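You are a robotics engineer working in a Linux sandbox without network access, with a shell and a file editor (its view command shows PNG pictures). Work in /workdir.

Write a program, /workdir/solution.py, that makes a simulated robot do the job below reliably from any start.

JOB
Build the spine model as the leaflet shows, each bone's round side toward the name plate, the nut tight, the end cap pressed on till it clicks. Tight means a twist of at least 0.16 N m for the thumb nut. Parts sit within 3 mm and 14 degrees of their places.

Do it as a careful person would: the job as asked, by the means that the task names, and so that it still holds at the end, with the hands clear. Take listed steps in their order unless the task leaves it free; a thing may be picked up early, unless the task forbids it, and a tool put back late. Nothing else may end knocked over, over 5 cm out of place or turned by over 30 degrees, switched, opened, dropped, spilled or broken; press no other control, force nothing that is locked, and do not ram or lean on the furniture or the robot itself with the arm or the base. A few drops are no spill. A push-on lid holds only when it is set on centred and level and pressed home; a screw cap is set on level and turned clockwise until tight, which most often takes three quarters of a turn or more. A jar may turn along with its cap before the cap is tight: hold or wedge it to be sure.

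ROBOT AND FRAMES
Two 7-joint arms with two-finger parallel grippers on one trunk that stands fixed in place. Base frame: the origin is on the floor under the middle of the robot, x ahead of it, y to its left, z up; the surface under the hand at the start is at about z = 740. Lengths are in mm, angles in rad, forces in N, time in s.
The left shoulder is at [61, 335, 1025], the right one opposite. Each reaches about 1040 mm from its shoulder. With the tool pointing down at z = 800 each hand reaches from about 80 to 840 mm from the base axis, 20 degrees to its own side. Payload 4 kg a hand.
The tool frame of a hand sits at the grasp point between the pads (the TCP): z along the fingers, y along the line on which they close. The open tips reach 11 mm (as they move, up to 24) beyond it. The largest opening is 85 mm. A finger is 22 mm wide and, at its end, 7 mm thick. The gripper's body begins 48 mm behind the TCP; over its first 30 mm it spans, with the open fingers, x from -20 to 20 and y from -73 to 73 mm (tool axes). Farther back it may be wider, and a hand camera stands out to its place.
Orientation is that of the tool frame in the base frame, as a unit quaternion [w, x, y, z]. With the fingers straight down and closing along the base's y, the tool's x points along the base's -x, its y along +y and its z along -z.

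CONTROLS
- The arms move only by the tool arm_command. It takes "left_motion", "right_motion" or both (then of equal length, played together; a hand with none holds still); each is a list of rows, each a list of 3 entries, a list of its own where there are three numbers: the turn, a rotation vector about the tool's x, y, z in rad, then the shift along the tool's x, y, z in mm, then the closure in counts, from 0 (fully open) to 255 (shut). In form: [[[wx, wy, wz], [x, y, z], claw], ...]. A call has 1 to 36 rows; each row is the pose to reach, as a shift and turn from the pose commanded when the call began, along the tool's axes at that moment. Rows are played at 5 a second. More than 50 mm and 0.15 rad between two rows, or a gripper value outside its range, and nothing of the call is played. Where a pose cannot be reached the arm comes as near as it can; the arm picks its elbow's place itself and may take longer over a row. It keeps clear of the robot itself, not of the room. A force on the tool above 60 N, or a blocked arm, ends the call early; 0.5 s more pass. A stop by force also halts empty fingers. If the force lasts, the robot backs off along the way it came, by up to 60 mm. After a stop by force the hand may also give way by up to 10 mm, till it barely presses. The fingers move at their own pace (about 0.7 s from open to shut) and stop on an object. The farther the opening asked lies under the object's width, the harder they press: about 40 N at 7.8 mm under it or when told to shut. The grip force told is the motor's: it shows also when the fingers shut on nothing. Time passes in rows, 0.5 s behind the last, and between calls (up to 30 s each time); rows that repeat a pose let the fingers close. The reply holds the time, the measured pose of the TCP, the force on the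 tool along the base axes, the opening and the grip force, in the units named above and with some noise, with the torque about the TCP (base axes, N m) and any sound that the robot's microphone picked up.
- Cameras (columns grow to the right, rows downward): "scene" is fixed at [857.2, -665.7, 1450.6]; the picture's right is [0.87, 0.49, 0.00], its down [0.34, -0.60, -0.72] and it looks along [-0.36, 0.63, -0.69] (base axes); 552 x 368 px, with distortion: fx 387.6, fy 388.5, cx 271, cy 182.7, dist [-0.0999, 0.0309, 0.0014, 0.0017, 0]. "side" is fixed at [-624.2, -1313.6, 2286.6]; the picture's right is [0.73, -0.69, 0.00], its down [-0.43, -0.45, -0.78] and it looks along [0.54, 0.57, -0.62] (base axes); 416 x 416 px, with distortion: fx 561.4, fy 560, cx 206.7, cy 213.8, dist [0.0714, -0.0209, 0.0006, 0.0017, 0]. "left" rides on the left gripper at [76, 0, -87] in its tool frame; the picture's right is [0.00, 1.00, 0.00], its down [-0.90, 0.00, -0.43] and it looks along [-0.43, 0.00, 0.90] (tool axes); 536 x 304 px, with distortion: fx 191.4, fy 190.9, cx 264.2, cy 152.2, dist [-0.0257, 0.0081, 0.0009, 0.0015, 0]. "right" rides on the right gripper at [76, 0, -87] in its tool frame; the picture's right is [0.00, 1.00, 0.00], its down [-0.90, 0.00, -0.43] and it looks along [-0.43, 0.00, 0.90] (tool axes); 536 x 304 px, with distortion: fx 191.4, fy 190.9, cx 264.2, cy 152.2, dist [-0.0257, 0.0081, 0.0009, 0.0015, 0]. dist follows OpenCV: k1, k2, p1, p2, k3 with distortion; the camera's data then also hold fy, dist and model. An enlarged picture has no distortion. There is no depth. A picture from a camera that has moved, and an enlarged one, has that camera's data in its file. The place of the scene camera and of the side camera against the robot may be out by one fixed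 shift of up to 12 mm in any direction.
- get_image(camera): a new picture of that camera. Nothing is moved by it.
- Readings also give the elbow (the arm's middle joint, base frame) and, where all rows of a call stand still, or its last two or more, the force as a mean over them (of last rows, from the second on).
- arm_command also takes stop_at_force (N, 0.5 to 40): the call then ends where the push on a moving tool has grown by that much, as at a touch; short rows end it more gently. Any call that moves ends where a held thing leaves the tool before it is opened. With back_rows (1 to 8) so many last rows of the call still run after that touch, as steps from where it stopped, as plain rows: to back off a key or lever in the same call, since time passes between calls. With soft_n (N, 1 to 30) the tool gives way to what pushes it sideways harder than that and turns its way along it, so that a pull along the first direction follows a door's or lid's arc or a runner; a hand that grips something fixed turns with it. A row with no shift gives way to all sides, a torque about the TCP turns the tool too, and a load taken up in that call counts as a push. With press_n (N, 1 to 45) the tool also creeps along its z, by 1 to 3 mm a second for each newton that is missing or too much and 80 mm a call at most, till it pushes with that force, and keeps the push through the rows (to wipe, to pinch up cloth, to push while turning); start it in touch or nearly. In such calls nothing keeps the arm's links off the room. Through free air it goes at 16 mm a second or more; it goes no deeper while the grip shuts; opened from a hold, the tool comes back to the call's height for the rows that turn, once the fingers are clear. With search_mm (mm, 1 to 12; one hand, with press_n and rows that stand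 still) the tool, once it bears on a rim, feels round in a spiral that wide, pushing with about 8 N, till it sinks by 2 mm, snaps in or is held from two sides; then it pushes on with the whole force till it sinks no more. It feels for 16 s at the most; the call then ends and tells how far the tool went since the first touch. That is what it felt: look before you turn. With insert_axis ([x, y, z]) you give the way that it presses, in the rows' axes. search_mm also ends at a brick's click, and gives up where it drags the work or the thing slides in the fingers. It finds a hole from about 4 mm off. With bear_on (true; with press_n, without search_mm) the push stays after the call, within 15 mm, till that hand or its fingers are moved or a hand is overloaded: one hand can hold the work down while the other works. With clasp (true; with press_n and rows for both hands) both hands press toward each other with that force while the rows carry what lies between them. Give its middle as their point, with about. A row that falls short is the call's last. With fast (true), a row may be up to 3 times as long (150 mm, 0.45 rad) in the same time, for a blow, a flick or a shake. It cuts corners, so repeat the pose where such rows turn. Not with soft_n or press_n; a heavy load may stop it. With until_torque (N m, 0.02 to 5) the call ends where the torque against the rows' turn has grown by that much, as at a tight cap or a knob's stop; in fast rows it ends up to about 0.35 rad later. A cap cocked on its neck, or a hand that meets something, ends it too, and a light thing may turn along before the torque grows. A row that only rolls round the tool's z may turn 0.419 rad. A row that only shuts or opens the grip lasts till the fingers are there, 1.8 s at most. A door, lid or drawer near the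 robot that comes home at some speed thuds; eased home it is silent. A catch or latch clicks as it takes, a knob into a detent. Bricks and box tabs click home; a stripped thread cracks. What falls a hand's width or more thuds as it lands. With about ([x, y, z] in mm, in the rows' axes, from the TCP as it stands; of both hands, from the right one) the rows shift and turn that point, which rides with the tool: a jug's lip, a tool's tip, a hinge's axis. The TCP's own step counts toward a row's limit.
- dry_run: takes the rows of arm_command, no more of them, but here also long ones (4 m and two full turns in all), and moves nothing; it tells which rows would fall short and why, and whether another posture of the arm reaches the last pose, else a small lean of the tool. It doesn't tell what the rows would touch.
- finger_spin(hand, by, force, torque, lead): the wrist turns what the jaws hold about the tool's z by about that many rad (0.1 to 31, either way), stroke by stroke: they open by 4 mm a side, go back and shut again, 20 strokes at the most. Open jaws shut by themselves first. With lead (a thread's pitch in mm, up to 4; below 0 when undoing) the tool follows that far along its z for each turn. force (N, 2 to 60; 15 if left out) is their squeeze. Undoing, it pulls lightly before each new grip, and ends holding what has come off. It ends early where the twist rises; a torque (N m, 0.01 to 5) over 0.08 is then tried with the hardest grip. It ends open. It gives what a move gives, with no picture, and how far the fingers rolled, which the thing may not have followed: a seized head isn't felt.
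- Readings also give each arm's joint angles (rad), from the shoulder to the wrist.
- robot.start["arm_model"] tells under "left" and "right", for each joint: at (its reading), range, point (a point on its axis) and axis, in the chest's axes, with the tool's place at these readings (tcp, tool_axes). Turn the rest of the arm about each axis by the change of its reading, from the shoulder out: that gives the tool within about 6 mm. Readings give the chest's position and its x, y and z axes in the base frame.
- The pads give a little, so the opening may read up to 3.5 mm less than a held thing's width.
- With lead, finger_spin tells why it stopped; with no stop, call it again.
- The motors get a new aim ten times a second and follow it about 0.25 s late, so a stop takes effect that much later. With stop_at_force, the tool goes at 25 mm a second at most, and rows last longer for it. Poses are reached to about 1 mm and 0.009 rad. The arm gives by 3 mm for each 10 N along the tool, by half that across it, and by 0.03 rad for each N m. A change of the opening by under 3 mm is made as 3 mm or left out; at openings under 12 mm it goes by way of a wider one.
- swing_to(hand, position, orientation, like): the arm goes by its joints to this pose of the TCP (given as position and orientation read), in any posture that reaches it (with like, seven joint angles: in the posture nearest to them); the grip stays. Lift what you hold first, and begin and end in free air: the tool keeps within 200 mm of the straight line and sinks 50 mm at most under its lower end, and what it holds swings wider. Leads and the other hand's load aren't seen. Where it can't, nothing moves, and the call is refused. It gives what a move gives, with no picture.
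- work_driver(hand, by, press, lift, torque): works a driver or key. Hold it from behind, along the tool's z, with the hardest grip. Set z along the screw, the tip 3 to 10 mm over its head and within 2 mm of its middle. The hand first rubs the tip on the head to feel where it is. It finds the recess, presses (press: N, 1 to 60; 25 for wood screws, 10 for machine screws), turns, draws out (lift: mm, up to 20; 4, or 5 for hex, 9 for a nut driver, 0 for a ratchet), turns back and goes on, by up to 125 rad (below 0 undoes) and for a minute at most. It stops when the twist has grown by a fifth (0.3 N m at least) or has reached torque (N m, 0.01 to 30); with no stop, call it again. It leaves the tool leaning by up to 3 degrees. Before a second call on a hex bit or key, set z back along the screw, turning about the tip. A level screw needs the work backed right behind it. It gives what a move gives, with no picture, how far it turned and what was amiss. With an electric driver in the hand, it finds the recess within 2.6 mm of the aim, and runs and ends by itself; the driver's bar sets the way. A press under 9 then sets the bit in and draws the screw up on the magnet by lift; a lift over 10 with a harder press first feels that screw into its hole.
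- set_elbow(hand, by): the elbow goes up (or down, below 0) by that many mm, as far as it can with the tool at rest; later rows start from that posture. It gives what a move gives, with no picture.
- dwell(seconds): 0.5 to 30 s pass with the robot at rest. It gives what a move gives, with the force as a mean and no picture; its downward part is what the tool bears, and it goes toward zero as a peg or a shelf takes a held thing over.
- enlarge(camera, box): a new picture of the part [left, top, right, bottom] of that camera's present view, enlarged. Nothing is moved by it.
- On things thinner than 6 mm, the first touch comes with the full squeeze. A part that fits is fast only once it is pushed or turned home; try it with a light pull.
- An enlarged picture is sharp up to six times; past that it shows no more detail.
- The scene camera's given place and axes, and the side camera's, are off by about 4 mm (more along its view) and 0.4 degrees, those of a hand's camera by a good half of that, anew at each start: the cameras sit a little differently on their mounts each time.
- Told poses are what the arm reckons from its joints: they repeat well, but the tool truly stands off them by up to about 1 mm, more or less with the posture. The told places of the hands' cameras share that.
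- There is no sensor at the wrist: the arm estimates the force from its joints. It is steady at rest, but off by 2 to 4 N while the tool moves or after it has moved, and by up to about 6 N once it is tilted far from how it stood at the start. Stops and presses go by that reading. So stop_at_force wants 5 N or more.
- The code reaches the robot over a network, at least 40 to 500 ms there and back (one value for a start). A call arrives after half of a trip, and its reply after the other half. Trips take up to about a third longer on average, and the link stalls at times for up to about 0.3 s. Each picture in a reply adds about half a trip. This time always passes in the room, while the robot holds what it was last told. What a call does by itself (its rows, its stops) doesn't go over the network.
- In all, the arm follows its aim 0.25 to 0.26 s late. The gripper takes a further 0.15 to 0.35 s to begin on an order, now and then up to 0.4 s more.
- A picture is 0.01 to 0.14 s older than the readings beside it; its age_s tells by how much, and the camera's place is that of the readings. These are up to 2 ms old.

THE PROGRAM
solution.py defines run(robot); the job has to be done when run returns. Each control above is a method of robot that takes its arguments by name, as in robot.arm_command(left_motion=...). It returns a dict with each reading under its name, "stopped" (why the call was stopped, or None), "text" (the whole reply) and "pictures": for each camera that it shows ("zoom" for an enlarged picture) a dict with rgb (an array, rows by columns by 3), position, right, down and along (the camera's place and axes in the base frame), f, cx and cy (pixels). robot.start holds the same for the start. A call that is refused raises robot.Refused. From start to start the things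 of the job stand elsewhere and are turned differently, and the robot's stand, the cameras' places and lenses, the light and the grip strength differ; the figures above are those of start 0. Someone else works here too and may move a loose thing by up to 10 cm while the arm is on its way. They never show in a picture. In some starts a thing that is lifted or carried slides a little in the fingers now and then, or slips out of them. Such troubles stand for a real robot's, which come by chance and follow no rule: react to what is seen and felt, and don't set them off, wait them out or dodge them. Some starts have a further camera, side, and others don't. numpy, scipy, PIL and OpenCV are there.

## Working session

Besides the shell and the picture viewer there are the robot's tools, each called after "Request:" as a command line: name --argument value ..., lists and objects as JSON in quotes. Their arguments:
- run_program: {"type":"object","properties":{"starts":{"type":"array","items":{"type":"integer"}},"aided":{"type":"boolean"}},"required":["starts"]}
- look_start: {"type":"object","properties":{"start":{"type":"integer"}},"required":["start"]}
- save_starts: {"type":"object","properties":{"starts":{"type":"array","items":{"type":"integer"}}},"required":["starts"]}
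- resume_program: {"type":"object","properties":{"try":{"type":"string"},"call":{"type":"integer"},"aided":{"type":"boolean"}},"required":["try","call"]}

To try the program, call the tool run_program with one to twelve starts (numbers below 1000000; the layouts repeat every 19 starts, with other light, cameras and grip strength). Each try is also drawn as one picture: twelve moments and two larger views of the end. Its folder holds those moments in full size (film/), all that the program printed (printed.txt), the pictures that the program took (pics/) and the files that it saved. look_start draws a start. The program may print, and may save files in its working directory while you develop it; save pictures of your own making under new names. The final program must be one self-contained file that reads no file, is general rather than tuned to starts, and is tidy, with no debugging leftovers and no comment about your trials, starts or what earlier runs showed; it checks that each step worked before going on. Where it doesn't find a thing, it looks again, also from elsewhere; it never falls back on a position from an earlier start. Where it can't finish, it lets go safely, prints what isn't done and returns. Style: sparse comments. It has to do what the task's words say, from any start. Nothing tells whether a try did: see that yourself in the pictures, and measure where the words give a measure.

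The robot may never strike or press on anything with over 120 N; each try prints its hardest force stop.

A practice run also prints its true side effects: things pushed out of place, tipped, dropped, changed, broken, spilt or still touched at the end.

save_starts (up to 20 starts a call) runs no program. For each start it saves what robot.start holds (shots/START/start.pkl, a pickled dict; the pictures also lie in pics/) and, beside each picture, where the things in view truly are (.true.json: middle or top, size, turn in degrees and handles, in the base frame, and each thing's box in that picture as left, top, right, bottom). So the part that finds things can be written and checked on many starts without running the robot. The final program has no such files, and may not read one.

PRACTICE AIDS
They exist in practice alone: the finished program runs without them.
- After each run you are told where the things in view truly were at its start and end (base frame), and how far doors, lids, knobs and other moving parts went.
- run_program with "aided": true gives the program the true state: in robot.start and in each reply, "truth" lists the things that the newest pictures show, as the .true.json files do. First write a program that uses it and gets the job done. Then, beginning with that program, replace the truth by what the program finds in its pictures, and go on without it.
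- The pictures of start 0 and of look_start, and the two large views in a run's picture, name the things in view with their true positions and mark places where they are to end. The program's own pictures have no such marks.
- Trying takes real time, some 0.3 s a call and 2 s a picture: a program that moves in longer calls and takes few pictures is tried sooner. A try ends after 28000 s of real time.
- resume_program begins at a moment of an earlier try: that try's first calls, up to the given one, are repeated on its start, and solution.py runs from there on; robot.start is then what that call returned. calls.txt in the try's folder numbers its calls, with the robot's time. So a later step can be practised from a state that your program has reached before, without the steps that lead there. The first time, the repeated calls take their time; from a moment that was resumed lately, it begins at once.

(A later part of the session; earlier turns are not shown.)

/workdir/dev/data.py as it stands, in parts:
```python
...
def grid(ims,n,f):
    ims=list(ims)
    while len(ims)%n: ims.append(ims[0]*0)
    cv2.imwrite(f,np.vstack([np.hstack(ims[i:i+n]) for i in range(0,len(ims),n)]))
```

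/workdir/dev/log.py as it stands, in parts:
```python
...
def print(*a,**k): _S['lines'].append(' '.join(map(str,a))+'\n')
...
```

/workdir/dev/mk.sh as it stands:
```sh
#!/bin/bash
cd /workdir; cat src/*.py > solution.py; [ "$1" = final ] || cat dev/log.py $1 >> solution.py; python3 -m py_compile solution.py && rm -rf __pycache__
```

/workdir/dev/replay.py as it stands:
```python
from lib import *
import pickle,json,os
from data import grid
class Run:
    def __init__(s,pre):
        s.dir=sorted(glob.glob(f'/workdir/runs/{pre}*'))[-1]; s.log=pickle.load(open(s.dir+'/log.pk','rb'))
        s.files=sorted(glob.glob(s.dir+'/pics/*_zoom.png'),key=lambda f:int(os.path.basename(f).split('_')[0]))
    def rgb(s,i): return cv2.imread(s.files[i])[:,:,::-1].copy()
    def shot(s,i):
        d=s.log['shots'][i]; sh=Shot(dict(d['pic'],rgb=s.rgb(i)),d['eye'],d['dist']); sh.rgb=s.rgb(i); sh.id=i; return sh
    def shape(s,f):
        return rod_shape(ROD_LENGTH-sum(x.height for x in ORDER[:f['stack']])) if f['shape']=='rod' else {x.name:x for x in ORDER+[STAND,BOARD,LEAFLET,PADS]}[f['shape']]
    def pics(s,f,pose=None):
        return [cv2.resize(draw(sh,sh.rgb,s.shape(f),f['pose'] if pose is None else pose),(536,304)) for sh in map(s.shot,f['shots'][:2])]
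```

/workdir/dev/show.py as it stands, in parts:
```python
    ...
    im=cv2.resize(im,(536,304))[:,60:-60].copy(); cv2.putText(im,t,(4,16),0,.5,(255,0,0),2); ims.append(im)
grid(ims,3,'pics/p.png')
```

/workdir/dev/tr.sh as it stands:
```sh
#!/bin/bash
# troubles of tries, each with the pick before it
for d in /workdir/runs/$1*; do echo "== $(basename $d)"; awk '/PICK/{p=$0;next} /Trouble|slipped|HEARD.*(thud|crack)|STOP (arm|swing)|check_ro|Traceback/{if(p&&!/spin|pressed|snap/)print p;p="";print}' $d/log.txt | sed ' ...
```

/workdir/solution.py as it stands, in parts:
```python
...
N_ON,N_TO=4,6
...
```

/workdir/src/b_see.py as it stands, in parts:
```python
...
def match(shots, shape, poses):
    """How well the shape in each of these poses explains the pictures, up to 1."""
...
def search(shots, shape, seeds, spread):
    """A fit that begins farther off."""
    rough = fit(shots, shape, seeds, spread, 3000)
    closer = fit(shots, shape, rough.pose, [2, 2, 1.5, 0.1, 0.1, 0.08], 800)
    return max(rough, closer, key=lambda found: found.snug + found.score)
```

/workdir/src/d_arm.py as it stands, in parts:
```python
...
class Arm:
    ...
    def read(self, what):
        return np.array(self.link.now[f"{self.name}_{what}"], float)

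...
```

Request:
resume_program --try "040_start116" --call 213 --aided true

```text
start 116: the program ran to its end; ended at 1146 s after 385 calls; force stops 0; side effects: none; picture: runs/043_start116/film.png
truly, at the start (base frame, mm): sacrum middle [677.0, -237.0, 780.0], turned -82.0 degrees; spinal disc middle [580.0, 33.0, 753.0], turned -92.0 degrees; red-tipped vertebra middle [722.0, 46.0, 764.0], turned 129.0 degrees; spinal disc middle [433.0, -304.0, 744.0], turned 173.0 degrees; yellow-tipped vertebra middle [707.0, -375.0, 764.0], turned 121.0 degrees; spinal disc middle [336.0, -418.0, 744.0], turned -109.0 degrees; green-tipped vertebra middle [449.0, 189.0, 761.0], turned 179.0 degrees; spinal disc middle [558.0, -204.0, 753.0], turned 130.0 degrees; blue-tipped vertebra middle [398.0, 92.0, 755.0], turned 93.0 degrees; spinal disc middle [565.0, -300.0, 753.0], turned -81.0 degrees; purple-tipped vertebra middle [681.0, 220.0, 764.0], turned 176.0 degrees; spinal disc middle [549.0, -399.0, 753.0], turned 56.0 degrees; steel collar middle [695.0, -51.0, 753.0], turned 147.0 degrees; thumb nut middle [754.0, -196.0, 755.0], turned 107.0 degrees; end cap middle [752.0, -69.0, 757.0], turned 147.0 degrees; spine stand middle [560.0, -83.0, 892.0], turned -90.0 degrees
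truly, at the end (base frame, mm): sacrum middle [560.0, -83.0, 794.0], turned -90.0 degrees; spinal disc middle [552.0, -83.0, 827.0], turned -90.0 degrees; red-tipped vertebra middle [575.0, -83.0, 847.0], turned -90.0 degrees; spinal disc middle [552.0, -83.0, 861.0], turned 89.0 degrees; yellow-tipped vertebra middle [575.0, -82.0, 881.0], turned -90.0 degrees; spinal disc middle [336.0, -418.0, 744.0], turned -109.0 degrees; green-tipped vertebra middle [449.0, 189.0, 761.0], turned 179.0 degrees; spinal disc middle [558.0, -204.0, 753.0], turned 130.0 degrees; blue-tipped vertebra middle [398.0, 92.0, 755.0], turned 93.0 degrees; spinal disc middle [565.0, -300.0, 753.0], turned -81.0 degrees; purple-tipped vertebra middle [681.0, 220.0, 764.0], turned 176.0 degrees; spinal disc middle [552.0, -83.0, 895.0], turned 90.0 degrees; steel collar middle [695.0, -51.0, 753.0], turned 147.0 degrees; thumb nut middle [727.0, -147.0, 755.0], turned 104.0 degrees; end cap middle [752.0, -69.0, 757.0], turned 147.0 degrees
['arm_model', 'chest axes', 'chest position', 'left_contact_force', 'left_elbow', 'left_grip_width', 'left_gripper_force', 'left_joint angles', 'left_orientation', 'left_position', 'left_wrist_torque', 'pictures', 'right_contact_force', 'right_elbow', 'right_grip_width', 'right_gripper_force', 'right_joint angles', 'right_orientation', 'right_position', 'right_wrist_torque', 'stopped', 't', 'text', 'truth'] []
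calls 383 cpu 374 troubles 3 | The end cap has not clicked.
```

```bash
cd /workdir && grep -E "measured|SURVEY|Trouble|DRAG|PICK|  to |STOP|held|slipped" runs/043_start116/log.txt | sed 's/dis([^)]*)//g' | cut -c1-130 | uniq | head -40
```

```text
[458|44] SURVEY #22 stand (551.5 -83.9 763) (-0.4) gre(450 188) blu(397 90) pur(680 219)     ste(694 -52)L59 thu(750 -198)L33 yel(
[496|50]   measured False yellow (539.6 -307.4 763.9) (0.07 0.03 -1) 0.06 # 22
Trouble: the yellow-tipped vertebra is not where it was seen.
[556|97] SURVEY #50 stand (551.3 -83.4 763) (0.4) blu(397 90) gre(451 189) pur(680 219)     ste(694 -51)L45 yel(355 -422) end(748 
[593|103]   measured False yellow (355.3 -422.2 753.4) (0.06 0.24 0.97) 0.06 # 50
Trouble: the yellow-tipped vertebra is not where it was seen.
[664|153] SURVEY #78 stand (551.2 -84 763) (-0.4) gre(450 188) pur(680 219) blu(397 91)     yel(976 -156)L173 ste(694 -50)L39 thu(
[706|160]   measured True yellow (979.7 -155 756.1) (0.12 0.02 -0.99) 0.75 # 78
[706|160] DRAG yellow-tipped vertebra (979.7 -155 756.1)
[734|169]   to (849.7 -155 756.1)
[741|175]   measured True yellow (848.5 -156.1 756) (0.11 0.01 -0.99) 0.65 # 80
[741|175] DRAG yellow-tipped vertebra (848.5 -156.1 756)
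[772|185]   to (808.5 -156.1 756)
[786|193]   measured True yellow (807.8 -155.5 755.9) (0.12 -0.01 -0.99) 0.59 # 82
[786|193] PICK yellow-tipped vertebra right pitch 172 w 48.6 at (807.8 -155.5 755.9) lean 173 ASIDE
[815|203]   held 48.6 23.2
[835|216]   measured True yellow (690.3 -323.5 765.1) (0.09 0 -1) 0.64 # 85
[835|216] PICK yellow-tipped vertebra right pitch 145 w 9.2 at (690.3 -323.5 765.1) lean 175 ASIDE
[852|223]   held 9.1 29.5
[883|240]   measured True yellow (686.3 -323.2 789.3) (1 0.09 0.01) 0.49 # 88
[883|240] PICK yellow-tipped vertebra right pitch 45 w 9.2 at (686.3 -323.2 789.3) lean 90 ASIDE
[899|247] STOP arm_command stopped in row 3 (right hand): the held thing left the tool; the commanded pose is now the measured one
Trouble: the right hand was stopped (stopped in row 3 (right hand): the held thing left the tool; the commanded pose is now the me
The yellow-tipped vertebra slipped out of the fingers.
[973|300] SURVEY #117 stand (551.4 -83.6 763) (0.3) gre(450 189) blu(397 90) yel(682 -389) pur(680 219)     ste(693 -51)L30 thu(72
[1010|306]   measured True yellow (684.2 -389 761.5) (0 0 1) 0.71 # 117
[1010|306] PICK yellow-tipped vertebra right pitch 15 w 48.6 at (684.2 -389 761.5) lean 0 ASIDE
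[1027|313]   held 48.6 22.5
[1044|325]   measured True yellow (684.3 -389.2 761.5) (0 0 1) 0.62 # 120
[1044|325] PICK yellow-tipped vertebra right pitch 52 w 48.6 at (684.3 -389.2 761.5) lean 0 
[1059|332]   held 48.6 21.9
[1101|358]   measured True disc (549.5 -398 753.5) (0 0 1) 0.93 # 127
[1101|358] PICK disc right pitch 52 w 34.0 at (549.5 -398 753.5) lean 0 
[1114|365]   held 33.4 18.0
```

```bash
cd /workdir && export OMP_NUM_THREADS=1 OPENBLAS_NUM_THREADS=1 && dev/mk.sh; cp -r src bak/v10; for s in 113 120; do grep -B7 "lost at the rod" runs/040_start$s/log.txt | cut -c1-140; done; grep -h -E "spin|snap|click" runs/040*/log.txt | grep -v "^The" | sed 's/^\[[^]]*\] //' | cut -c1-90 | sed 's/[-0-9.]\+/N/g' | sort | uniq -c; dev/py - <<'E'
from rebuild import *
ims=[]
for d in sorted(glob.glob('runs/040*')):
    r=Run(os.path.basename(d)); f=[f for f in r.log['fits'] if f['shape']=='end cap' and f['who']=='mount']
    if f:
        im=r.rgb(f[-1]['shots'][0])[:,:,::-1]; im=cv2.resize(im,(536,304))[:,150:-150].copy(); cv2.putText(im,d[-3:],(4,16),0,.6,(255,0,0),2); ims.append(im)
grid(ims,6,'pics/p.png')
E
```

```text
[852|451]   in_hand disc 0.67/0.58 d (4.6 0 -2.8) (4 -2 -1) # 113
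[860|455]   touch (0.8 -0.2 42.6) (3.3 -1.1 2.6)
[862|456]   touch (1.1 -0.3 41.6) (3.7 -0.6 0.9)
[864|458]   touch (0.5 -0.5 45.1) (4.5 -2.4 0.9)
[867|460]   touch (0.4 -0.1 46.5) (6.2 -1.6 0.3)
[867|460]   lowered False (0.4 -0.1 42.5) F (6.2 -1.6 0.3) w 42.9 rod (601.8 -82.2)
[869|461] SHORT (-1.9 0.9 -0.3) (0.002 0.008 -0.002) F (3 -1.5 1.7) q (0.11 0.45 -0.72 1.44 0.74 1.04 -1.01)
Trouble: the disc was lost at the rod.
[1141|543]   find_rod rod 0.44/0.66 d (0.7 -0.2 0) (0 0 0) # 143
[1141|544]   in_hand disc 0.66/0.53 d (4.7 0 -0.1) (0 0 -1) # 145
[1141|544]   in_hand disc 0.71/0.65 d (5 -0.1 -2.7) (3 -3 -1) # 145
[1149|548]   touch (0.4 0.2 38.6) (1.9 0.2 0.5)
[1151|549]   touch (0.5 0.2 38) (1.6 -0.1 -0.1)
[1151|550] STOP arm_command stopped in row 1 (right hand): the held thing left the tool; the commanded pose is now the measured one
[1152|550]   lowered False (-0.5 -0.2 37.8) F (1.4 0 1.8) w 36.3 rod (552.1 17.7)
Trouble: the disc was lost at the rod.
     11 HEARD snap
     17 STOP finger_spin the twist at the wrist rose to the torque asked for
     47 spin N [N, N, N]
```

View /workdir/pics/p.png

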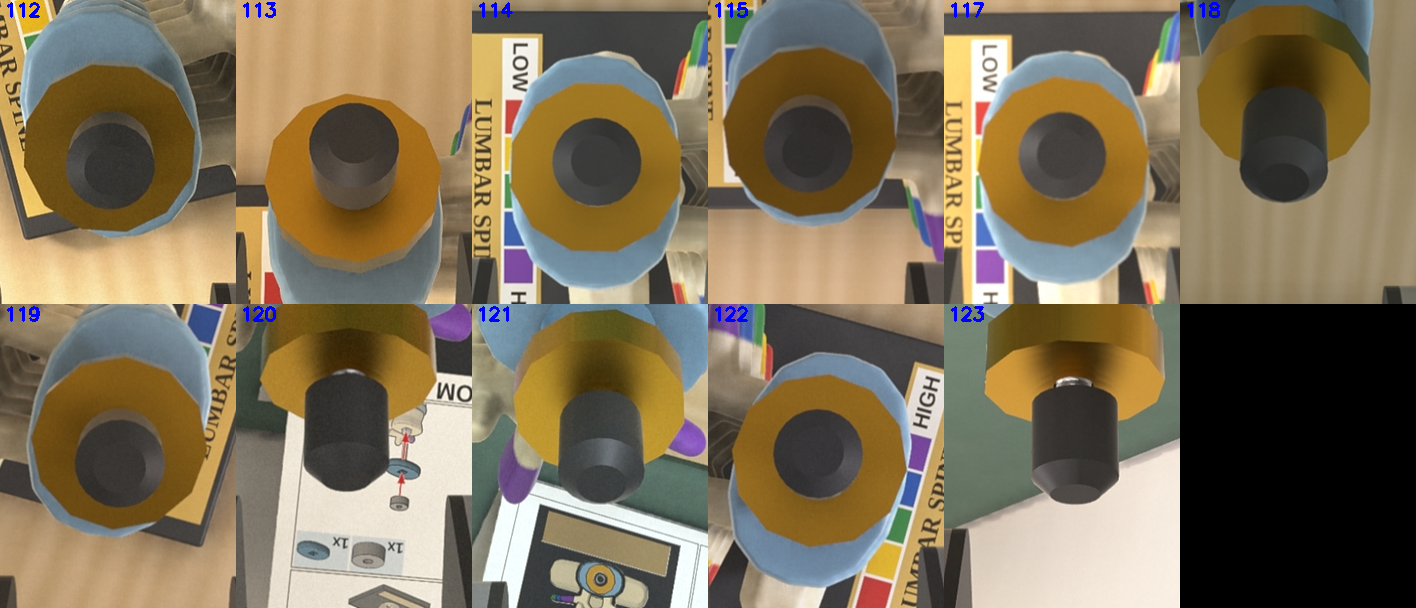

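```bash
cd /workdir && python3 - <<'E'
import re,glob,collections,numpy as np
S=collections.defaultdict(list)
for d in sorted(glob.glob('runs/03[1-9]*')+glob.glob('runs/04*')):
    try: t=open(d+'/log.txt').read()
    except: continue
    for blk in re.split(r'(?=\[[^\]]*\] PICK )',t)[1:]:
        m=re.match(r'\S+ PICK disc (\w+) pitch (\d+) w ([\d.]+)',blk)
        if not m: continue
        h=re.search(r'held ([\d.]+)',blk); ih=re.findall(r'in_hand disc \S+ d \(([^)]*)\)',blk)
        bad=re.search(r'slipped|lost at|did not',blk.split(' mount ')[0])
        o=np.array(ih[0].split(),float) if ih else None
        S[(round(float(m[3])),int(m[2]))].append((float(h[1]) if h else 0,None if o is None else round(float(np.hypot(*o[:2])),1),bad[0] if bad else '',d[5:]))
for k,v in sorted(S.items()):
    o=[x[1] for x in v if x[1] is not None]
    print(k,len(v),'offset',np.percentile(o,[50,90,100]).round(1) if o else '', 'width',np.percentile([x[0] for x in v],[0,50,100]).round(1),[x[1:] for x in v if x[2]])
E
```

```text
(34, 15) 13 offset [0.1 1.2 3.4] width [33.1 33.6 34.1] [(None, 'slipped', '031_start67')]
(34, 30) 48 offset [0.3 0.7 1.1] width [ 0.  33.8 34.1] [(None, 'slipped', '031_start67'), (None, 'slipped', '031_start69'), (None, 'did not', '031_start69'), (1.1, 'did not', '031_start73'), (None, 'did not', '038_start101')]
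(34, 45) 4 offset [0.2 0.2 0.2] width [33.7 34.  34.1] []
(34, 52) 57 offset [0.3 0.6 1.7] width [33.4 33.8 34.1] []
(39, 15) 1 offset [0.3 0.3 0.3] width [37.4 37.4 37.4] []
(45, 15) 3 offset [0.7 1.8 2.1] width [44.  44.8 44.8] []
(47, 15) 7 offset [0.2 0.8 1.3] width [46.7 46.8 46.9] [(None, 'did not', '031_start67')]
(47, 30) 46 offset [0.2 0.7 5.6] width [46.  46.8 46.9] [(None, 'slipped', '031_start73'), (None, 'slipped', '040_start113'), (5.6, 'lost at', '040_start113'), (4.7, 'lost at', '040_start120')]
(47, 45) 5 offset [0.1 0.5 0.5] width [46.6 46.8 46.8] []
(47, 52) 82 offset [0.3 0.7 1.5] width [ 0.  46.8 46.9] [(None, 'did not', '031_start64'), (None, 'did not', '031_start71'), (None, 'slipped', '038_start108')]
(47, 58) 3 offset [0.3 0.5 0.6] width [46.7 46.8 46.8] []
```

```bash
cd /workdir && dev/mk.sh && awk 'length>120' src/*.py | wc -l; grep -c "N_ON" solution.py
```

```text
0
0
```

Request:
run_program --starts '[124,125,126,127,128,129,130,131,132,133,134,135]'

```text
start 124: the program ran to its end; ended at 1413 s after 648 calls; force stops 0; side effects: none; picture: runs/044_start124/film.png
truly, at the start (base frame, mm): sacrum middle [726.0, -253.0, 780.0], turned -1.0 degrees; spinal disc middle [596.0, 1.0, 753.0], turned -78.0 degrees; red-tipped vertebra middle [728.0, 25.0, 764.0], turned -96.0 degrees; spinal disc middle [602.0, -372.0, 753.0], turned 179.0 degrees; yellow-tipped vertebra middle [783.0, -429.0, 764.0], turned 98.0 degrees; spinal disc middle [534.0, -453.0, 753.0], turned 0.0 degrees; green-tipped vertebra middle [418.0, 48.0, 755.0], turned 100.0 degrees; spinal disc middle [495.0, -109.0, 750.0], turned -169.0 degrees; blue-tipped vertebra middle [605.0, 104.0, 764.0], turned 14.0 degrees; spinal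 disc middle [627.0, -531.0, 744.0], turned 91.0 degrees; purple-tipped vertebra middle [753.0, 172.0, 764.0], turned 81.0 degrees; spinal disc middle [615.0, -432.0, 753.0], turned -90.0 degrees; steel collar middle [745.0, -71.0, 753.0], turned 90.0 degrees; thumb nut middle [727.0, -129.0, 755.0], turned 111.0 degrees; end cap middle [759.0, -203.0, 757.0], turned -80.0 degrees; spine stand middle [610.0, -133.0, 892.0], turned -90.0 degrees
truly, at the end (base frame, mm): sacrum middle [609.0, -133.0, 794.0], turned -90.0 degrees; spinal disc middle [602.0, -133.0, 827.0], turned -89.0 degrees; red-tipped vertebra middle [625.0, -133.0, 847.0], turned -90.0 degrees; spinal disc middle [602.0, -133.0, 929.0], turned -91.0 degrees; yellow-tipped vertebra middle [626.0, -133.0, 881.0], turned -90.0 degrees; spinal disc middle [602.0, -133.0, 895.0], turned 90.0 degrees; green-tipped vertebra middle [626.0, -133.0, 915.0], turned -90.0 degrees; spinal disc middle [603.0, -133.0, 861.0], turned 90.0 degrees; blue-tipped vertebra middle [626.0, -133.0, 949.0], turned -90.0 degrees; spinal disc middle [602.0, -133.0, 997.0], turned -91.0 degrees; purple-tipped vertebra middle [626.0, -133.0, 982.0], turned -90.0 degrees; spinal disc middle [603.0, -133.0, 963.0], turned 90.0 degrees; steel collar middle [602.0, -133.0, 1006.0], turned 90.0 degrees; thumb nut middle [602.0, -133.0, 1018.0], turned 117.0 degrees; end cap middle [602.0, -133.0, 1035.0], turned -50.0 degrees
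calls 648 cpu 133 troubles 0 | The spine model is built.

start 125: the program ran to its end; ended at 1422 s after 736 calls; force stops 0; side effects: none; picture: runs/044_start125/film.png
truly, at the start (base frame, mm): sacrum middle [722.0, -152.0, 780.0], turned -127.0 degrees; spinal disc middle [390.0, -105.0, 744.0], turned -99.0 degrees; red-tipped vertebra middle [706.0, 197.0, 764.0], turned 139.0 degrees; spinal disc middle [365.0, -207.0, 744.0], turned 133.0 degrees; yellow-tipped vertebra middle [715.0, -279.0, 764.0], turned 116.0 degrees; spinal disc middle [495.0, -282.0, 753.0], turned -87.0 degrees; green-tipped vertebra middle [494.0, 308.0, 764.0], turned 28.0 degrees; spinal disc middle [446.0, 138.0, 749.0], turned -75.0 degrees; blue-tipped vertebra middle [405.0, 18.0, 755.0], turned 103.0 degrees; spinal disc middle [561.0, -280.0, 753.0], turned -40.0 degrees; purple-tipped vertebra middle [669.0, 351.0, 764.0], turned -67.0 degrees; spinal disc middle [533.0, -383.0, 744.0], turned -111.0 degrees; steel collar middle [741.0, -12.0, 753.0], turned 144.0 degrees; thumb nut middle [689.0, -44.0, 755.0], turned 58.0 degrees; end cap middle [747.0, 51.0, 757.0], turned -16.0 degrees; spine stand middle [560.0, 17.0, 892.0], turned -90.0 degrees
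truly, at the end (base frame, mm): sacrum middle [429.0, -265.0, 774.0], turned 133.0 degrees; spinal disc middle [390.0, -105.0, 744.0], turned -99.0 degrees; red-tipped vertebra middle [706.0, 197.0, 764.0], turned 139.0 degrees; spinal disc middle [365.0, -207.0, 744.0], turned 133.0 degrees; yellow-tipped vertebra middle [715.0, -279.0, 764.0], turned 116.0 degrees; spinal disc middle [534.0, -110.0, 753.0], turned -168.0 degrees; green-tipped vertebra middle [494.0, 308.0, 764.0], turned 28.0 degrees; spinal disc middle [446.0, 138.0, 749.0], turned -75.0 degrees; blue-tipped vertebra middle [405.0, 18.0, 755.0], turned 103.0 degrees; spinal disc middle [561.0, -280.0, 753.0], turned -40.0 degrees; purple-tipped vertebra middle [669.0, 351.0, 764.0], turned -67.0 degrees; spinal disc middle [533.0, -383.0, 744.0], turned -111.0 degrees; steel collar middle [741.0, -12.0, 753.0], turned 144.0 degrees; thumb nut middle [689.0, -44.0, 755.0], turned 58.0 degrees; end cap middle [747.0, 51.0, 757.0], turned -16.0 degrees
calls 736 cpu 1115 troubles 15 | The end cap has not clicked.

start 126: the simulator could not run this start; take another

start 127: the program ran to its end; ended at 1239 s after 580 calls; force stops 0; side effects: none; picture: runs/044_start127/film.png
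truly, at the start (base frame, mm): sacrum middle [740.0, -256.0, 780.0], turned 114.0 degrees; spinal disc middle [416.0, -139.0, 744.0], turned 123.0 degrees; red-tipped vertebra middle [639.0, 59.0, 764.0], turned -86.0 degrees; spinal disc middle [495.0, -350.0, 753.0], turned -97.0 degrees; yellow-tipped vertebra middle [754.0, -415.0, 764.0], turned -125.0 degrees; spinal disc middle [458.0, -468.0, 753.0], turned 20.0 degrees; green-tipped vertebra middle [485.0, 149.0, 764.0], turned 169.0 degrees; spinal disc middle [605.0, -262.0, 753.0], turned 103.0 degrees; blue-tipped vertebra middle [455.0, 19.0, 762.0], turned -101.0 degrees; spinal disc middle [565.0, -350.0, 753.0], turned -81.0 degrees; purple-tipped vertebra middle [738.0, 64.0, 764.0], turned 177.0 degrees; spinal disc middle [524.0, -451.0, 753.0], turned -5.0 degrees; steel collar middle [659.0, -254.0, 753.0], turned -97.0 degrees; thumb nut middle [757.0, -139.0, 755.0], turned -30.0 degrees; end cap middle [759.0, -90.0, 757.0], turned -141.0 degrees; spine stand middle [560.0, -133.0, 892.0], turned -90.0 degrees
truly, at the end (base frame, mm): sacrum middle [559.0, -133.0, 794.0], turned -89.0 degrees; spinal disc middle [552.0, -133.0, 827.0], turned 90.0 degrees; red-tipped vertebra middle [575.0, -133.0, 847.0], turned -90.0 degrees; spinal disc middle [552.0, -133.0, 861.0], turned -90.0 degrees; yellow-tipped vertebra middle [575.0, -133.0, 881.0], turned -90.0 degrees; spinal disc middle [552.0, -133.0, 997.0], turned -91.0 degrees; green-tipped vertebra middle [576.0, -133.0, 915.0], turned -90.0 degrees; spinal disc middle [552.0, -133.0, 895.0], turned 90.0 degrees; blue-tipped vertebra middle [575.0, -133.0, 949.0], turned -91.0 degrees; spinal disc middle [552.0, -133.0, 963.0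], turned -90.0 degrees; purple-tipped vertebra middle [576.0, -133.0, 982.0], turned -91.0 degrees; spinal disc middle [552.0, -133.0, 929.0], turned 90.0 degrees; steel collar middle [552.0, -133.0, 1006.0], turned -96.0 degrees; thumb nut middle [552.0, -133.0, 1018.0], turned 8.0 degrees; end cap middle [552.0, -133.0, 1035.0], turned -171.0 degrees
calls 580 cpu 124 troubles 0 | The spine model is built.

start 128: the program ran to its end; ended at 1419 s after 720 calls; force stops 0; side effects: none; picture: runs/044_start128/film.png
truly, at the start (base frame, mm): sacrum middle [697.0, -258.0, 780.0], turned 12.0 degrees; spinal disc middle [414.0, -155.0, 744.0], turned 118.0 degrees; red-tipped vertebra middle [650.0, 24.0, 764.0], turned 152.0 degrees; spinal disc middle [501.0, -562.0, 744.0], turned -169.0 degrees; yellow-tipped vertebra middle [689.0, -421.0, 764.0], turned 102.0 degrees; spinal disc middle [446.0, -448.0, 750.0], turned 170.0 degrees; green-tipped vertebra middle [445.0, 152.0, 761.0], turned 119.0 degrees; spinal disc middle [526.0, -243.0, 753.0], turned 10.0 degrees; blue-tipped vertebra middle [397.0, -51.0, 755.0], turned 95.0 degrees; spinal disc middle [535.0, -344.0, 753.0], turned -143.0 degrees; purple-tipped vertebra middle [712.0, 144.0, 764.0], turned -98.0 degrees; spinal disc middle [565.0, -432.0, 753.0], turned -90.0 degrees; steel collar middle [682.0, -92.0, 753.0], turned 117.0 degrees; thumb nut middle [736.0, -170.0, 755.0], turned -84.0 degrees; end cap middle [756.0, -91.0, 757.0], turned -126.0 degrees; spine stand middle [560.0, -133.0, 892.0], turned -90.0 degrees
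truly, at the end (base frame, mm): sacrum middle [560.0, -133.0, 794.0], turned -90.0 degrees; spinal disc middle [552.0, -133.0, 827.0], turned 90.0 degrees; red-tipped vertebra middle [576.0, -133.0, 847.0], turned -91.0 degrees; spinal disc middle [552.0, -133.0, 895.0], turned -91.0 degrees; yellow-tipped vertebra middle [576.0, -133.0, 881.0], turned -91.0 degrees; spinal disc middle [552.0, -133.0, 929.0], turned 89.0 degrees; green-tipped vertebra middle [576.0, -133.0, 915.0], turned -91.0 degrees; spinal disc middle [552.0, -133.0, 861.0], turned -91.0 degrees; blue-tipped vertebra middle [575.0, -133.0, 949.0], turned -91.0 degrees; spinal disc middle [552.0, -133.0, 963.0], turned -91.0 degrees; purple-tipped vertebra middle [576.0, -133.0, 982.0], turned -91.0 degrees; spinal disc middle [552.0, -133.0, 997.0], turned -90.0 degrees; steel collar middle [552.0, -133.0, 1006.0], turned 116.0 degrees; thumb nut middle [552.0, -133.0, 1018.0], turned -54.0 degrees; end cap middle [552.0, -133.0, 1035.0], turned -125.0 degrees
calls 720 cpu 172 troubles 2 | The spine model is built.

start 129: the program ran to its end; ended at 1214 s after 619 calls; force stops 0; side effects: none; picture: runs/044_start129/film.png
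truly, at the start (base frame, mm): sacrum middle [677.0, -237.0, 780.0], turned -82.0 degrees; spinal disc middle [482.0, -203.0, 753.0], turned 42.0 degrees; red-tipped vertebra middle [704.0, 114.0, 764.0], turned -144.0 degrees; spinal disc middle [495.0, -300.0, 753.0], turned -97.0 degrees; yellow-tipped vertebra middle [701.0, -393.0, 764.0], turned -2.0 degrees; spinal disc middle [366.0, -364.0, 744.0], turned 165.0 degrees; green-tipped vertebra middle [388.0, 78.0, 755.0], turned -56.0 degrees; spinal disc middle [583.0, -196.0, 753.0], turned -164.0 degrees; blue-tipped vertebra middle [438.0, -85.0, 761.0], turned 89.0 degrees; spinal disc middle [565.0, -300.0, 753.0], turned -81.0 degrees; purple-tipped vertebra middle [689.0, 252.0, 764.0], turned 59.0 degrees; spinal disc middle [565.0, -382.0, 753.0], turned -90.0 degrees; steel collar middle [744.0, -226.0, 753.0], turned 45.0 degrees; thumb nut middle [693.0, -133.0, 755.0], turned -140.0 degrees; end cap middle [751.0, -97.0, 757.0], turned 60.0 degrees; spine stand middle [560.0, -83.0, 892.0], turned -90.0 degrees
truly, at the end (base frame, mm): sacrum middle [559.0, -83.0, 794.0], turned -89.0 degrees; spinal disc middle [552.0, -83.0, 827.0], turned 90.0 degrees; red-tipped vertebra middle [575.0, -83.0, 847.0], turned -90.0 degrees; spinal disc middle [552.0, -83.0, 861.0], turned -90.0 degrees; yellow-tipped vertebra middle [576.0, -82.0, 881.0], turned -90.0 degrees; spinal disc middle [552.0, -83.0, 895.0], turned -90.0 degrees; green-tipped vertebra middle [576.0, -83.0, 915.0], turned -90.0 degrees; spinal disc middle [552.0, -83.0, 997.0], turned 89.0 degrees; blue-tipped vertebra middle [576.0, -83.0, 949.0], turned -90.0 degrees; spinal disc middle [552.0, -83.0, 929.0], turned -90.0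 degrees; purple-tipped vertebra middle [575.0, -83.0, 982.0], turned -91.0 degrees; spinal disc middle [552.0, -83.0, 963.0], turned -90.0 degrees; steel collar middle [552.0, -83.0, 1006.0], turned 66.0 degrees; thumb nut middle [552.0, -83.0, 1018.0], turned -109.0 degrees; end cap middle [552.0, -83.0, 1035.0], turned 90.0 degrees
calls 619 cpu 134 troubles 0 | The spine model is built.

start 130: the program ran to its end; ended at 1466 s after 677 calls; force stops 0; side effects: none; picture: runs/044_start130/film.png
truly, at the start (base frame, mm): sacrum middle [704.0, 70.0, 780.0], turned 2.0 degrees; spinal disc middle [389.0, -35.0, 744.0], turned -178.0 degrees; red-tipped vertebra middle [657.0, 218.0, 764.0], turned -125.0 degrees; spinal disc middle [495.0, -150.0, 753.0], turned -97.0 degrees; yellow-tipped vertebra middle [702.0, -228.0, 764.0], turned -26.0 degrees; spinal disc middle [404.0, -219.0, 744.0], turned -6.0 degrees; green-tipped vertebra middle [402.0, 120.0, 755.0], turned 25.0 degrees; spinal disc middle [443.0, 23.0, 750.0], turned -159.0 degrees; blue-tipped vertebra middle [521.0, 256.0, 764.0], turned 146.0 degrees; spinal disc middle [565.0, -150.0, 753.0], turned -81.0 degrees; purple-tipped vertebra middle [678.0, 361.0, 764.0], turned -80.0 degrees; spinal disc middle [561.0, -345.0, 744.0], turned 143.0 degrees; steel collar middle [665.0, -5.0, 753.0], turned 39.0 degrees; thumb nut middle [739.0, -24.0, 755.0], turned -87.0 degrees; end cap middle [743.0, 145.0, 757.0], turned 58.0 degrees; spine stand middle [560.0, 67.0, 892.0], turned -90.0 degrees
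truly, at the end (base frame, mm): sacrum middle [559.0, 67.0, 794.0], turned -89.0 degrees; spinal disc middle [552.0, 67.0, 827.0], turned -89.0 degrees; red-tipped vertebra middle [575.0, 67.0, 847.0], turned -90.0 degrees; spinal disc middle [552.0, 67.0, 861.0], turned -90.0 degrees; yellow-tipped vertebra middle [575.0, 67.0, 881.0], turned -90.0 degrees; spinal disc middle [552.0, 67.0, 895.0], turned 90.0 degrees; green-tipped vertebra middle [576.0, 67.0, 915.0], turned -90.0 degrees; spinal disc middle [552.0, 67.0, 997.0], turned -89.0 degrees; blue-tipped vertebra middle [575.0, 66.0, 949.0], turned -91.0 degrees; spinal disc middle [552.0, 67.0, 929.0], turned -89.0 degrees; purple-tipped vertebra middle [576.0, 67.0, 982.0], turned -90.0 degrees; spinal disc middle [552.0, 67.0, 963.0], turned -89.0 degrees; steel collar middle [552.0, 67.0, 1006.0], turned 41.0 degrees; thumb nut middle [552.0, 67.0, 1018.0], turned -86.0 degrees; end cap middle [552.0, 67.0, 1035.0], turned 29.0 degrees
calls 677 cpu 220 troubles 1 | The spine model is built.

start 131: the simulator could not run this start; take another

start 132: the program ran to its end; ended at 1684 s after 808 calls; force stops 0; side effects: none; picture: runs/044_start132/film.png
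truly, at the start (base frame, mm): sacrum middle [727.0, -237.0, 780.0], turned -82.0 degrees; spinal disc middle [456.0, -174.0, 744.0], turned -165.0 degrees; red-tipped vertebra middle [748.0, 42.0, 764.0], turned -162.0 degrees; spinal disc middle [545.0, -300.0, 753.0], turned -97.0 degrees; yellow-tipped vertebra middle [720.0, -409.0, 764.0], turned -97.0 degrees; spinal disc middle [451.0, -314.0, 744.0], turned -47.0 degrees; green-tipped vertebra middle [494.0, 75.0, 759.0], turned 10.0 degrees; spinal disc middle [615.0, -218.0, 753.0], turned -94.0 degrees; blue-tipped vertebra middle [473.0, -66.0, 759.0], turned -86.0 degrees; spinal disc middle [548.0, -383.0, 753.0], turned -128.0 degrees; purple-tipped vertebra middle [696.0, 191.0, 764.0], turned -9.0 degrees; spinal disc middle [552.0, -489.0, 744.0], turned 118.0 degrees; steel collar middle [726.0, -120.0, 753.0], turned 26.0 degrees; thumb nut middle [807.0, -195.0, 755.0], turned -116.0 degrees; end cap middle [721.0, -78.0, 757.0], turned -23.0 degrees; spine stand middle [610.0, -83.0, 892.0], turned -90.0 degrees
truly, at the end (base frame, mm): sacrum middle [609.0, -83.0, 794.0], turned -90.0 degrees; spinal disc middle [602.0, -83.0, 929.0], turned -90.0 degrees; red-tipped vertebra middle [625.0, -83.0, 847.0], turned -90.0 degrees; spinal disc middle [602.0, -83.0, 963.0], turned -90.0 degrees; yellow-tipped vertebra middle [625.0, -83.0, 881.0], turned -90.0 degrees; spinal disc middle [602.0, -83.0, 861.0], turned -90.0 degrees; green-tipped vertebra middle [625.0, -82.0, 915.0], turned -89.0 degrees; spinal disc middle [602.0, -83.0, 827.0], turned -90.0 degrees; blue-tipped vertebra middle [625.0, -83.0, 949.0], turned -90.0 degrees; spinal disc middle [602.0, -83.0, 895.0], turned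 -90.0 degrees; purple-tipped vertebra middle [625.0, -83.0, 982.0], turned -90.0 degrees; spinal disc middle [602.0, -83.0, 997.0], turned -90.0 degrees; steel collar middle [602.0, -83.0, 1006.0], turned 26.0 degrees; thumb nut middle [602.0, -83.0, 1018.0], turned -82.0 degrees; end cap middle [602.0, -83.0, 1035.0], turned -21.0 degrees
calls 808 cpu 246 troubles 3 | The spine model is built.

start 133: the program ran to its end; ended at 1407 s after 586 calls; force stops 0; side effects: none; picture: runs/044_start133/film.png
truly, at the start (base frame, mm): sacrum middle [689.0, -113.0, 780.0], turned -104.0 degrees; spinal disc middle [346.0, -101.0, 744.0], turned -173.0 degrees; red-tipped vertebra middle [711.0, 190.0, 764.0], turned 22.0 degrees; spinal disc middle [392.0, -204.0, 744.0], turned 44.0 degrees; yellow-tipped vertebra middle [752.0, -263.0, 764.0], turned -99.0 degrees; spinal disc middle [451.0, -281.0, 750.0], turned -83.0 degrees; green-tipped vertebra middle [573.0, 159.0, 764.0], turned 180.0 degrees; spinal disc middle [443.0, 23.0, 749.0], turned 121.0 degrees; blue-tipped vertebra middle [436.0, 171.0, 755.0], turned -28.0 degrees; spinal disc middle [521.0, -222.0, 753.0], turned -80.0 degrees; purple-tipped vertebra middle [636.0, 351.0, 764.0], turned -90.0 degrees; spinal disc middle [552.0, -293.0, 753.0], turned -62.0 degrees; steel collar middle [756.0, -161.0, 753.0], turned -145.0 degrees; thumb nut middle [731.0, 39.0, 755.0], turned 15.0 degrees; end cap middle [735.0, 83.0, 757.0], turned 32.0 degrees; spine stand middle [560.0, 17.0, 892.0], turned -90.0 degrees
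truly, at the end (base frame, mm): sacrum middle [560.0, 18.0, 794.0], turned -89.0 degrees; spinal disc middle [552.0, 17.0, 827.0], turned 90.0 degrees; red-tipped vertebra middle [576.0, 17.0, 847.0], turned -90.0 degrees; spinal disc middle [552.0, 17.0, 861.0], turned 90.0 degrees; yellow-tipped vertebra middle [576.0, 17.0, 881.0], turned -90.0 degrees; spinal disc middle [552.0, 17.0, 997.0], turned -93.0 degrees; green-tipped vertebra middle [576.0, 17.0, 915.0], turned -90.0 degrees; spinal disc middle [552.0, 17.0, 963.0], turned -90.0 degrees; blue-tipped vertebra middle [576.0, 17.0, 949.0], turned -90.0 degrees; spinal disc middle [552.0, 17.0, 929.0], turned -90.0 degrees; purple-tipped vertebra middle [576.0, 17.0, 982.0], turned -90.0 degrees; spinal disc middle [552.0, 17.0, 895.0], turned 90.0 degrees; steel collar middle [552.0, 17.0, 1006.0], turned -128.0 degrees; thumb nut middle [552.0, 17.0, 1018.0], turned 7.0 degrees; end cap middle [552.0, 17.0, 1035.0], turned 63.0 degrees
calls 586 cpu 128 troubles 0 | The spine model is built.

start 134: the program ran to its end; ended at 1364 s after 695 calls; force stops 0; side effects: none; picture: runs/044_start134/film.png
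truly, at the start (base frame, mm): sacrum middle [716.0, -257.0, 780.0], turned 172.0 degrees; spinal disc middle [458.0, 48.0, 753.0], turned -51.0 degrees; red-tipped vertebra middle [688.0, 142.0, 764.0], turned 83.0 degrees; spinal disc middle [495.0, -418.0, 753.0], turned 159.0 degrees; yellow-tipped vertebra middle [678.0, -365.0, 764.0], turned -83.0 degrees; spinal disc middle [308.0, -364.0, 744.0], turned -25.0 degrees; green-tipped vertebra middle [344.0, 132.0, 755.0], turned 144.0 degrees; spinal disc middle [441.0, -127.0, 744.0], turned 67.0 degrees; blue-tipped vertebra middle [334.0, -157.0, 755.0], turned 135.0 degrees; spinal disc middle [533.0, -304.0, 753.0], turned -105.0 degrees; purple-tipped vertebra middle [652.0, 245.0, 764.0], turned 85.0 degrees; spinal disc middle [569.0, -410.0, 753.0], turned 67.0 degrees; steel collar middle [666.0, -31.0, 753.0], turned 149.0 degrees; thumb nut middle [738.0, -40.0, 755.0], turned -39.0 degrees; end cap middle [693.0, -98.0, 757.0], turned -101.0 degrees; spine stand middle [560.0, -83.0, 892.0], turned -90.0 degrees
truly, at the end (base frame, mm): sacrum middle [559.0, -83.0, 794.0], turned -90.0 degrees; spinal disc middle [552.0, -83.0, 997.0], turned 91.0 degrees; red-tipped vertebra middle [575.0, -83.0, 847.0], turned -90.0 degrees; spinal disc middle [552.0, -83.0, 861.0], turned -90.0 degrees; yellow-tipped vertebra middle [576.0, -83.0, 881.0], turned -90.0 degrees; spinal disc middle [552.0, -83.0, 929.0], turned 93.0 degrees; green-tipped vertebra middle [575.0, -83.0, 915.0], turned -90.0 degrees; spinal disc middle [552.0, -83.0, 895.0], turned 90.0 degrees; blue-tipped vertebra middle [575.0, -83.0, 949.0], turned -90.0 degrees; spinal disc middle [552.0, -83.0, 827.0], turned -91.0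 degrees; purple-tipped vertebra middle [576.0, -83.0, 982.0], turned -89.0 degrees; spinal disc middle [552.0, -83.0, 963.0], turned -90.0 degrees; steel collar middle [552.0, -83.0, 1006.0], turned 149.0 degrees; thumb nut middle [552.0, -83.0, 1018.0], turned -38.0 degrees; end cap middle [552.0, -83.0, 1035.0], turned -101.0 degrees
calls 695 cpu 144 troubles 2 | The spine model is built.

start 135: the simulator could not run this start; take another
```

```bash
cd /workdir && ls runs | tail -20 && dev/tr.sh 044 2>&1 | head -80 && wc -l src/*
```

```text
040_start119
040_start120
040_start121
040_start122
040_start123
041_start116
042_start116
043_start116
044_start124
044_start125
044_start126
044_start127
044_start128
044_start129
044_start130
044_start131
044_start132
044_start133
044_start134
044_start135
== 044_start124
== 044_start125
[104|53] PICK sacrum right pitch 45 w 29.6 at (721.5 -151.6 778.7) lean 0 
[121|62] STOP swing_to stopped (right hand): the held thing left the tool
[121|62] HEARD thud
The sacrum slipped out of the fingers.
      6 Trouble: the sacrum is not where it was seen.
      3 Trouble: no hand can take the sacrum from where it lies.
      4 Trouble: the sacrum is not where it was seen.
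Trouble: no hand can take the sacrum from where it lies.
== 044_start126
awk: fatal: cannot open file `/workdir/runs/044_start126/log.txt' for reading: No such file or directory
== 044_start127
== 044_start128
[785|428] PICK disc right pitch 30 w 47.0 at (565.8 -431.5 753.5) lean 0 
Trouble: the disc is not between the fingers.
Trouble: the disc is not where it was seen.
== 044_start129
== 044_start130
Trouble: the sacrum is not where it was seen.
== 044_start131
awk: fatal: cannot open file `/workdir/runs/044_start131/log.txt' for reading: No such file or directory
== 044_start132
[225|115] PICK red left pitch 52 w 50.8 at (748.5 42.1 761.5) lean 0 
[244|124] STOP swing_to stopped (left hand): the held thing left the tool
[244|124] HEARD thud
The red slipped out of the fingers.
[348|177] PICK red right pitch 30 w 9.2 at (763 85.1 761.5) lean 0 ASIDE
[364|184] STOP arm_command  3 (right hand): the held thing left the tool
The red slipped out of the fingers.
Trouble: the red is not to be seen.
[575|289]   check_rod red-ti 0.05/0.33 d (-3.1 3 -6.2) (1 0 3) # 108
[582|295]   check_rod red-ti 0.03/0.24 d (8.5 1.6 0.6) (0 1 -155) # 110
[608|306]   check_rod red-ti 0.05/0.28 d (-2.2 0.2 -1.2) (1 1 174) # 112
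== 044_start133
== 044_start134
[694|383] PICK disc right pitch 30 w 34.0 at (569.5 -409.6 753.5) lean 0 
Trouble: the disc is not between the fingers.
Trouble: the disc is not where it was seen.
== 044_start135
awk: fatal: cannot open file `/workdir/runs/044_start135/log.txt' for reading: No such file or directory
  123 src/a_geom.py
  172 src/b_see.py
  256 src/c_shapes.py
  230 src/d_arm.py
  137 src/e_plan.py
  209 src/f_scene.py
  206 src/g_grip.py
  377 src/h_job.py
 1710 total
```

```bash
cd /workdir && ls runs/044_start125 | head -30; wc -l runs/044_start125/*.txt; cat dev/tr.sh dev/show.py dev/mk.sh
```

```text
calls.txt
film
film.png
log.pk
log.txt
pics
printed.txt
solution.py
  736 runs/044_start125/calls.txt
   76 runs/044_start125/log.txt
    2 runs/044_start125/printed.txt
  814 total
#!/bin/bash
# troubles of tries, each with the pick before it
for d in /workdir/runs/$1*; do echo "== $(basename $d)"; awk '/PICK/{p=$0;next} /Trouble|slipped|HEARD.*(thud|crack)|STOP (arm|swing)|check_ro|Traceback/{if(p&&!/spin|pressed|snap/)print p;p="";print}' $d/log.txt | sed 's/-tipped vertebra//; s/; the commanded pose is now the measured one//; s/stopped in row//' | grep -v "^Trouble.*held thing" | cut -c1-${2:-125} | uniq -c | sed 's/^ *1 //'; done
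from replay import *
import sys
r=Run(sys.argv[1]); ims=[]
for i in map(int,sys.argv[2:]):
    F=[f for f in r.log['fits'] if i in f['shots'] and len(f['shots'])<4]; sh=r.shot(i)
    if F: f=max(F,key=lambda f:f['score']+f['snug']); im=draw(sh,sh.rgb,r.shape(f),f['pose'],L=.8); t=f"{i} {f['who'][:7]} {f['score']:.2f}/{f['snug']:.2f} {f['pose'][2,:3].round(1)}"
    else: im=sh.rgb[:,:,::-1].copy(); t=str(i)
    im=cv2.resize(im,(536,304))[:,60:-60].copy(); cv2.putText(im,t,(4,16),0,.5,(255,0,0),2); ims.append(im)
grid(ims,3,'pics/p.png')
#!/bin/bash
cd /workdir; cat src/*.py > solution.py; [ "$1" = final ] || cat dev/log.py $1 >> solution.py; python3 -m py_compile solution.py && rm -rf __pycache__
```

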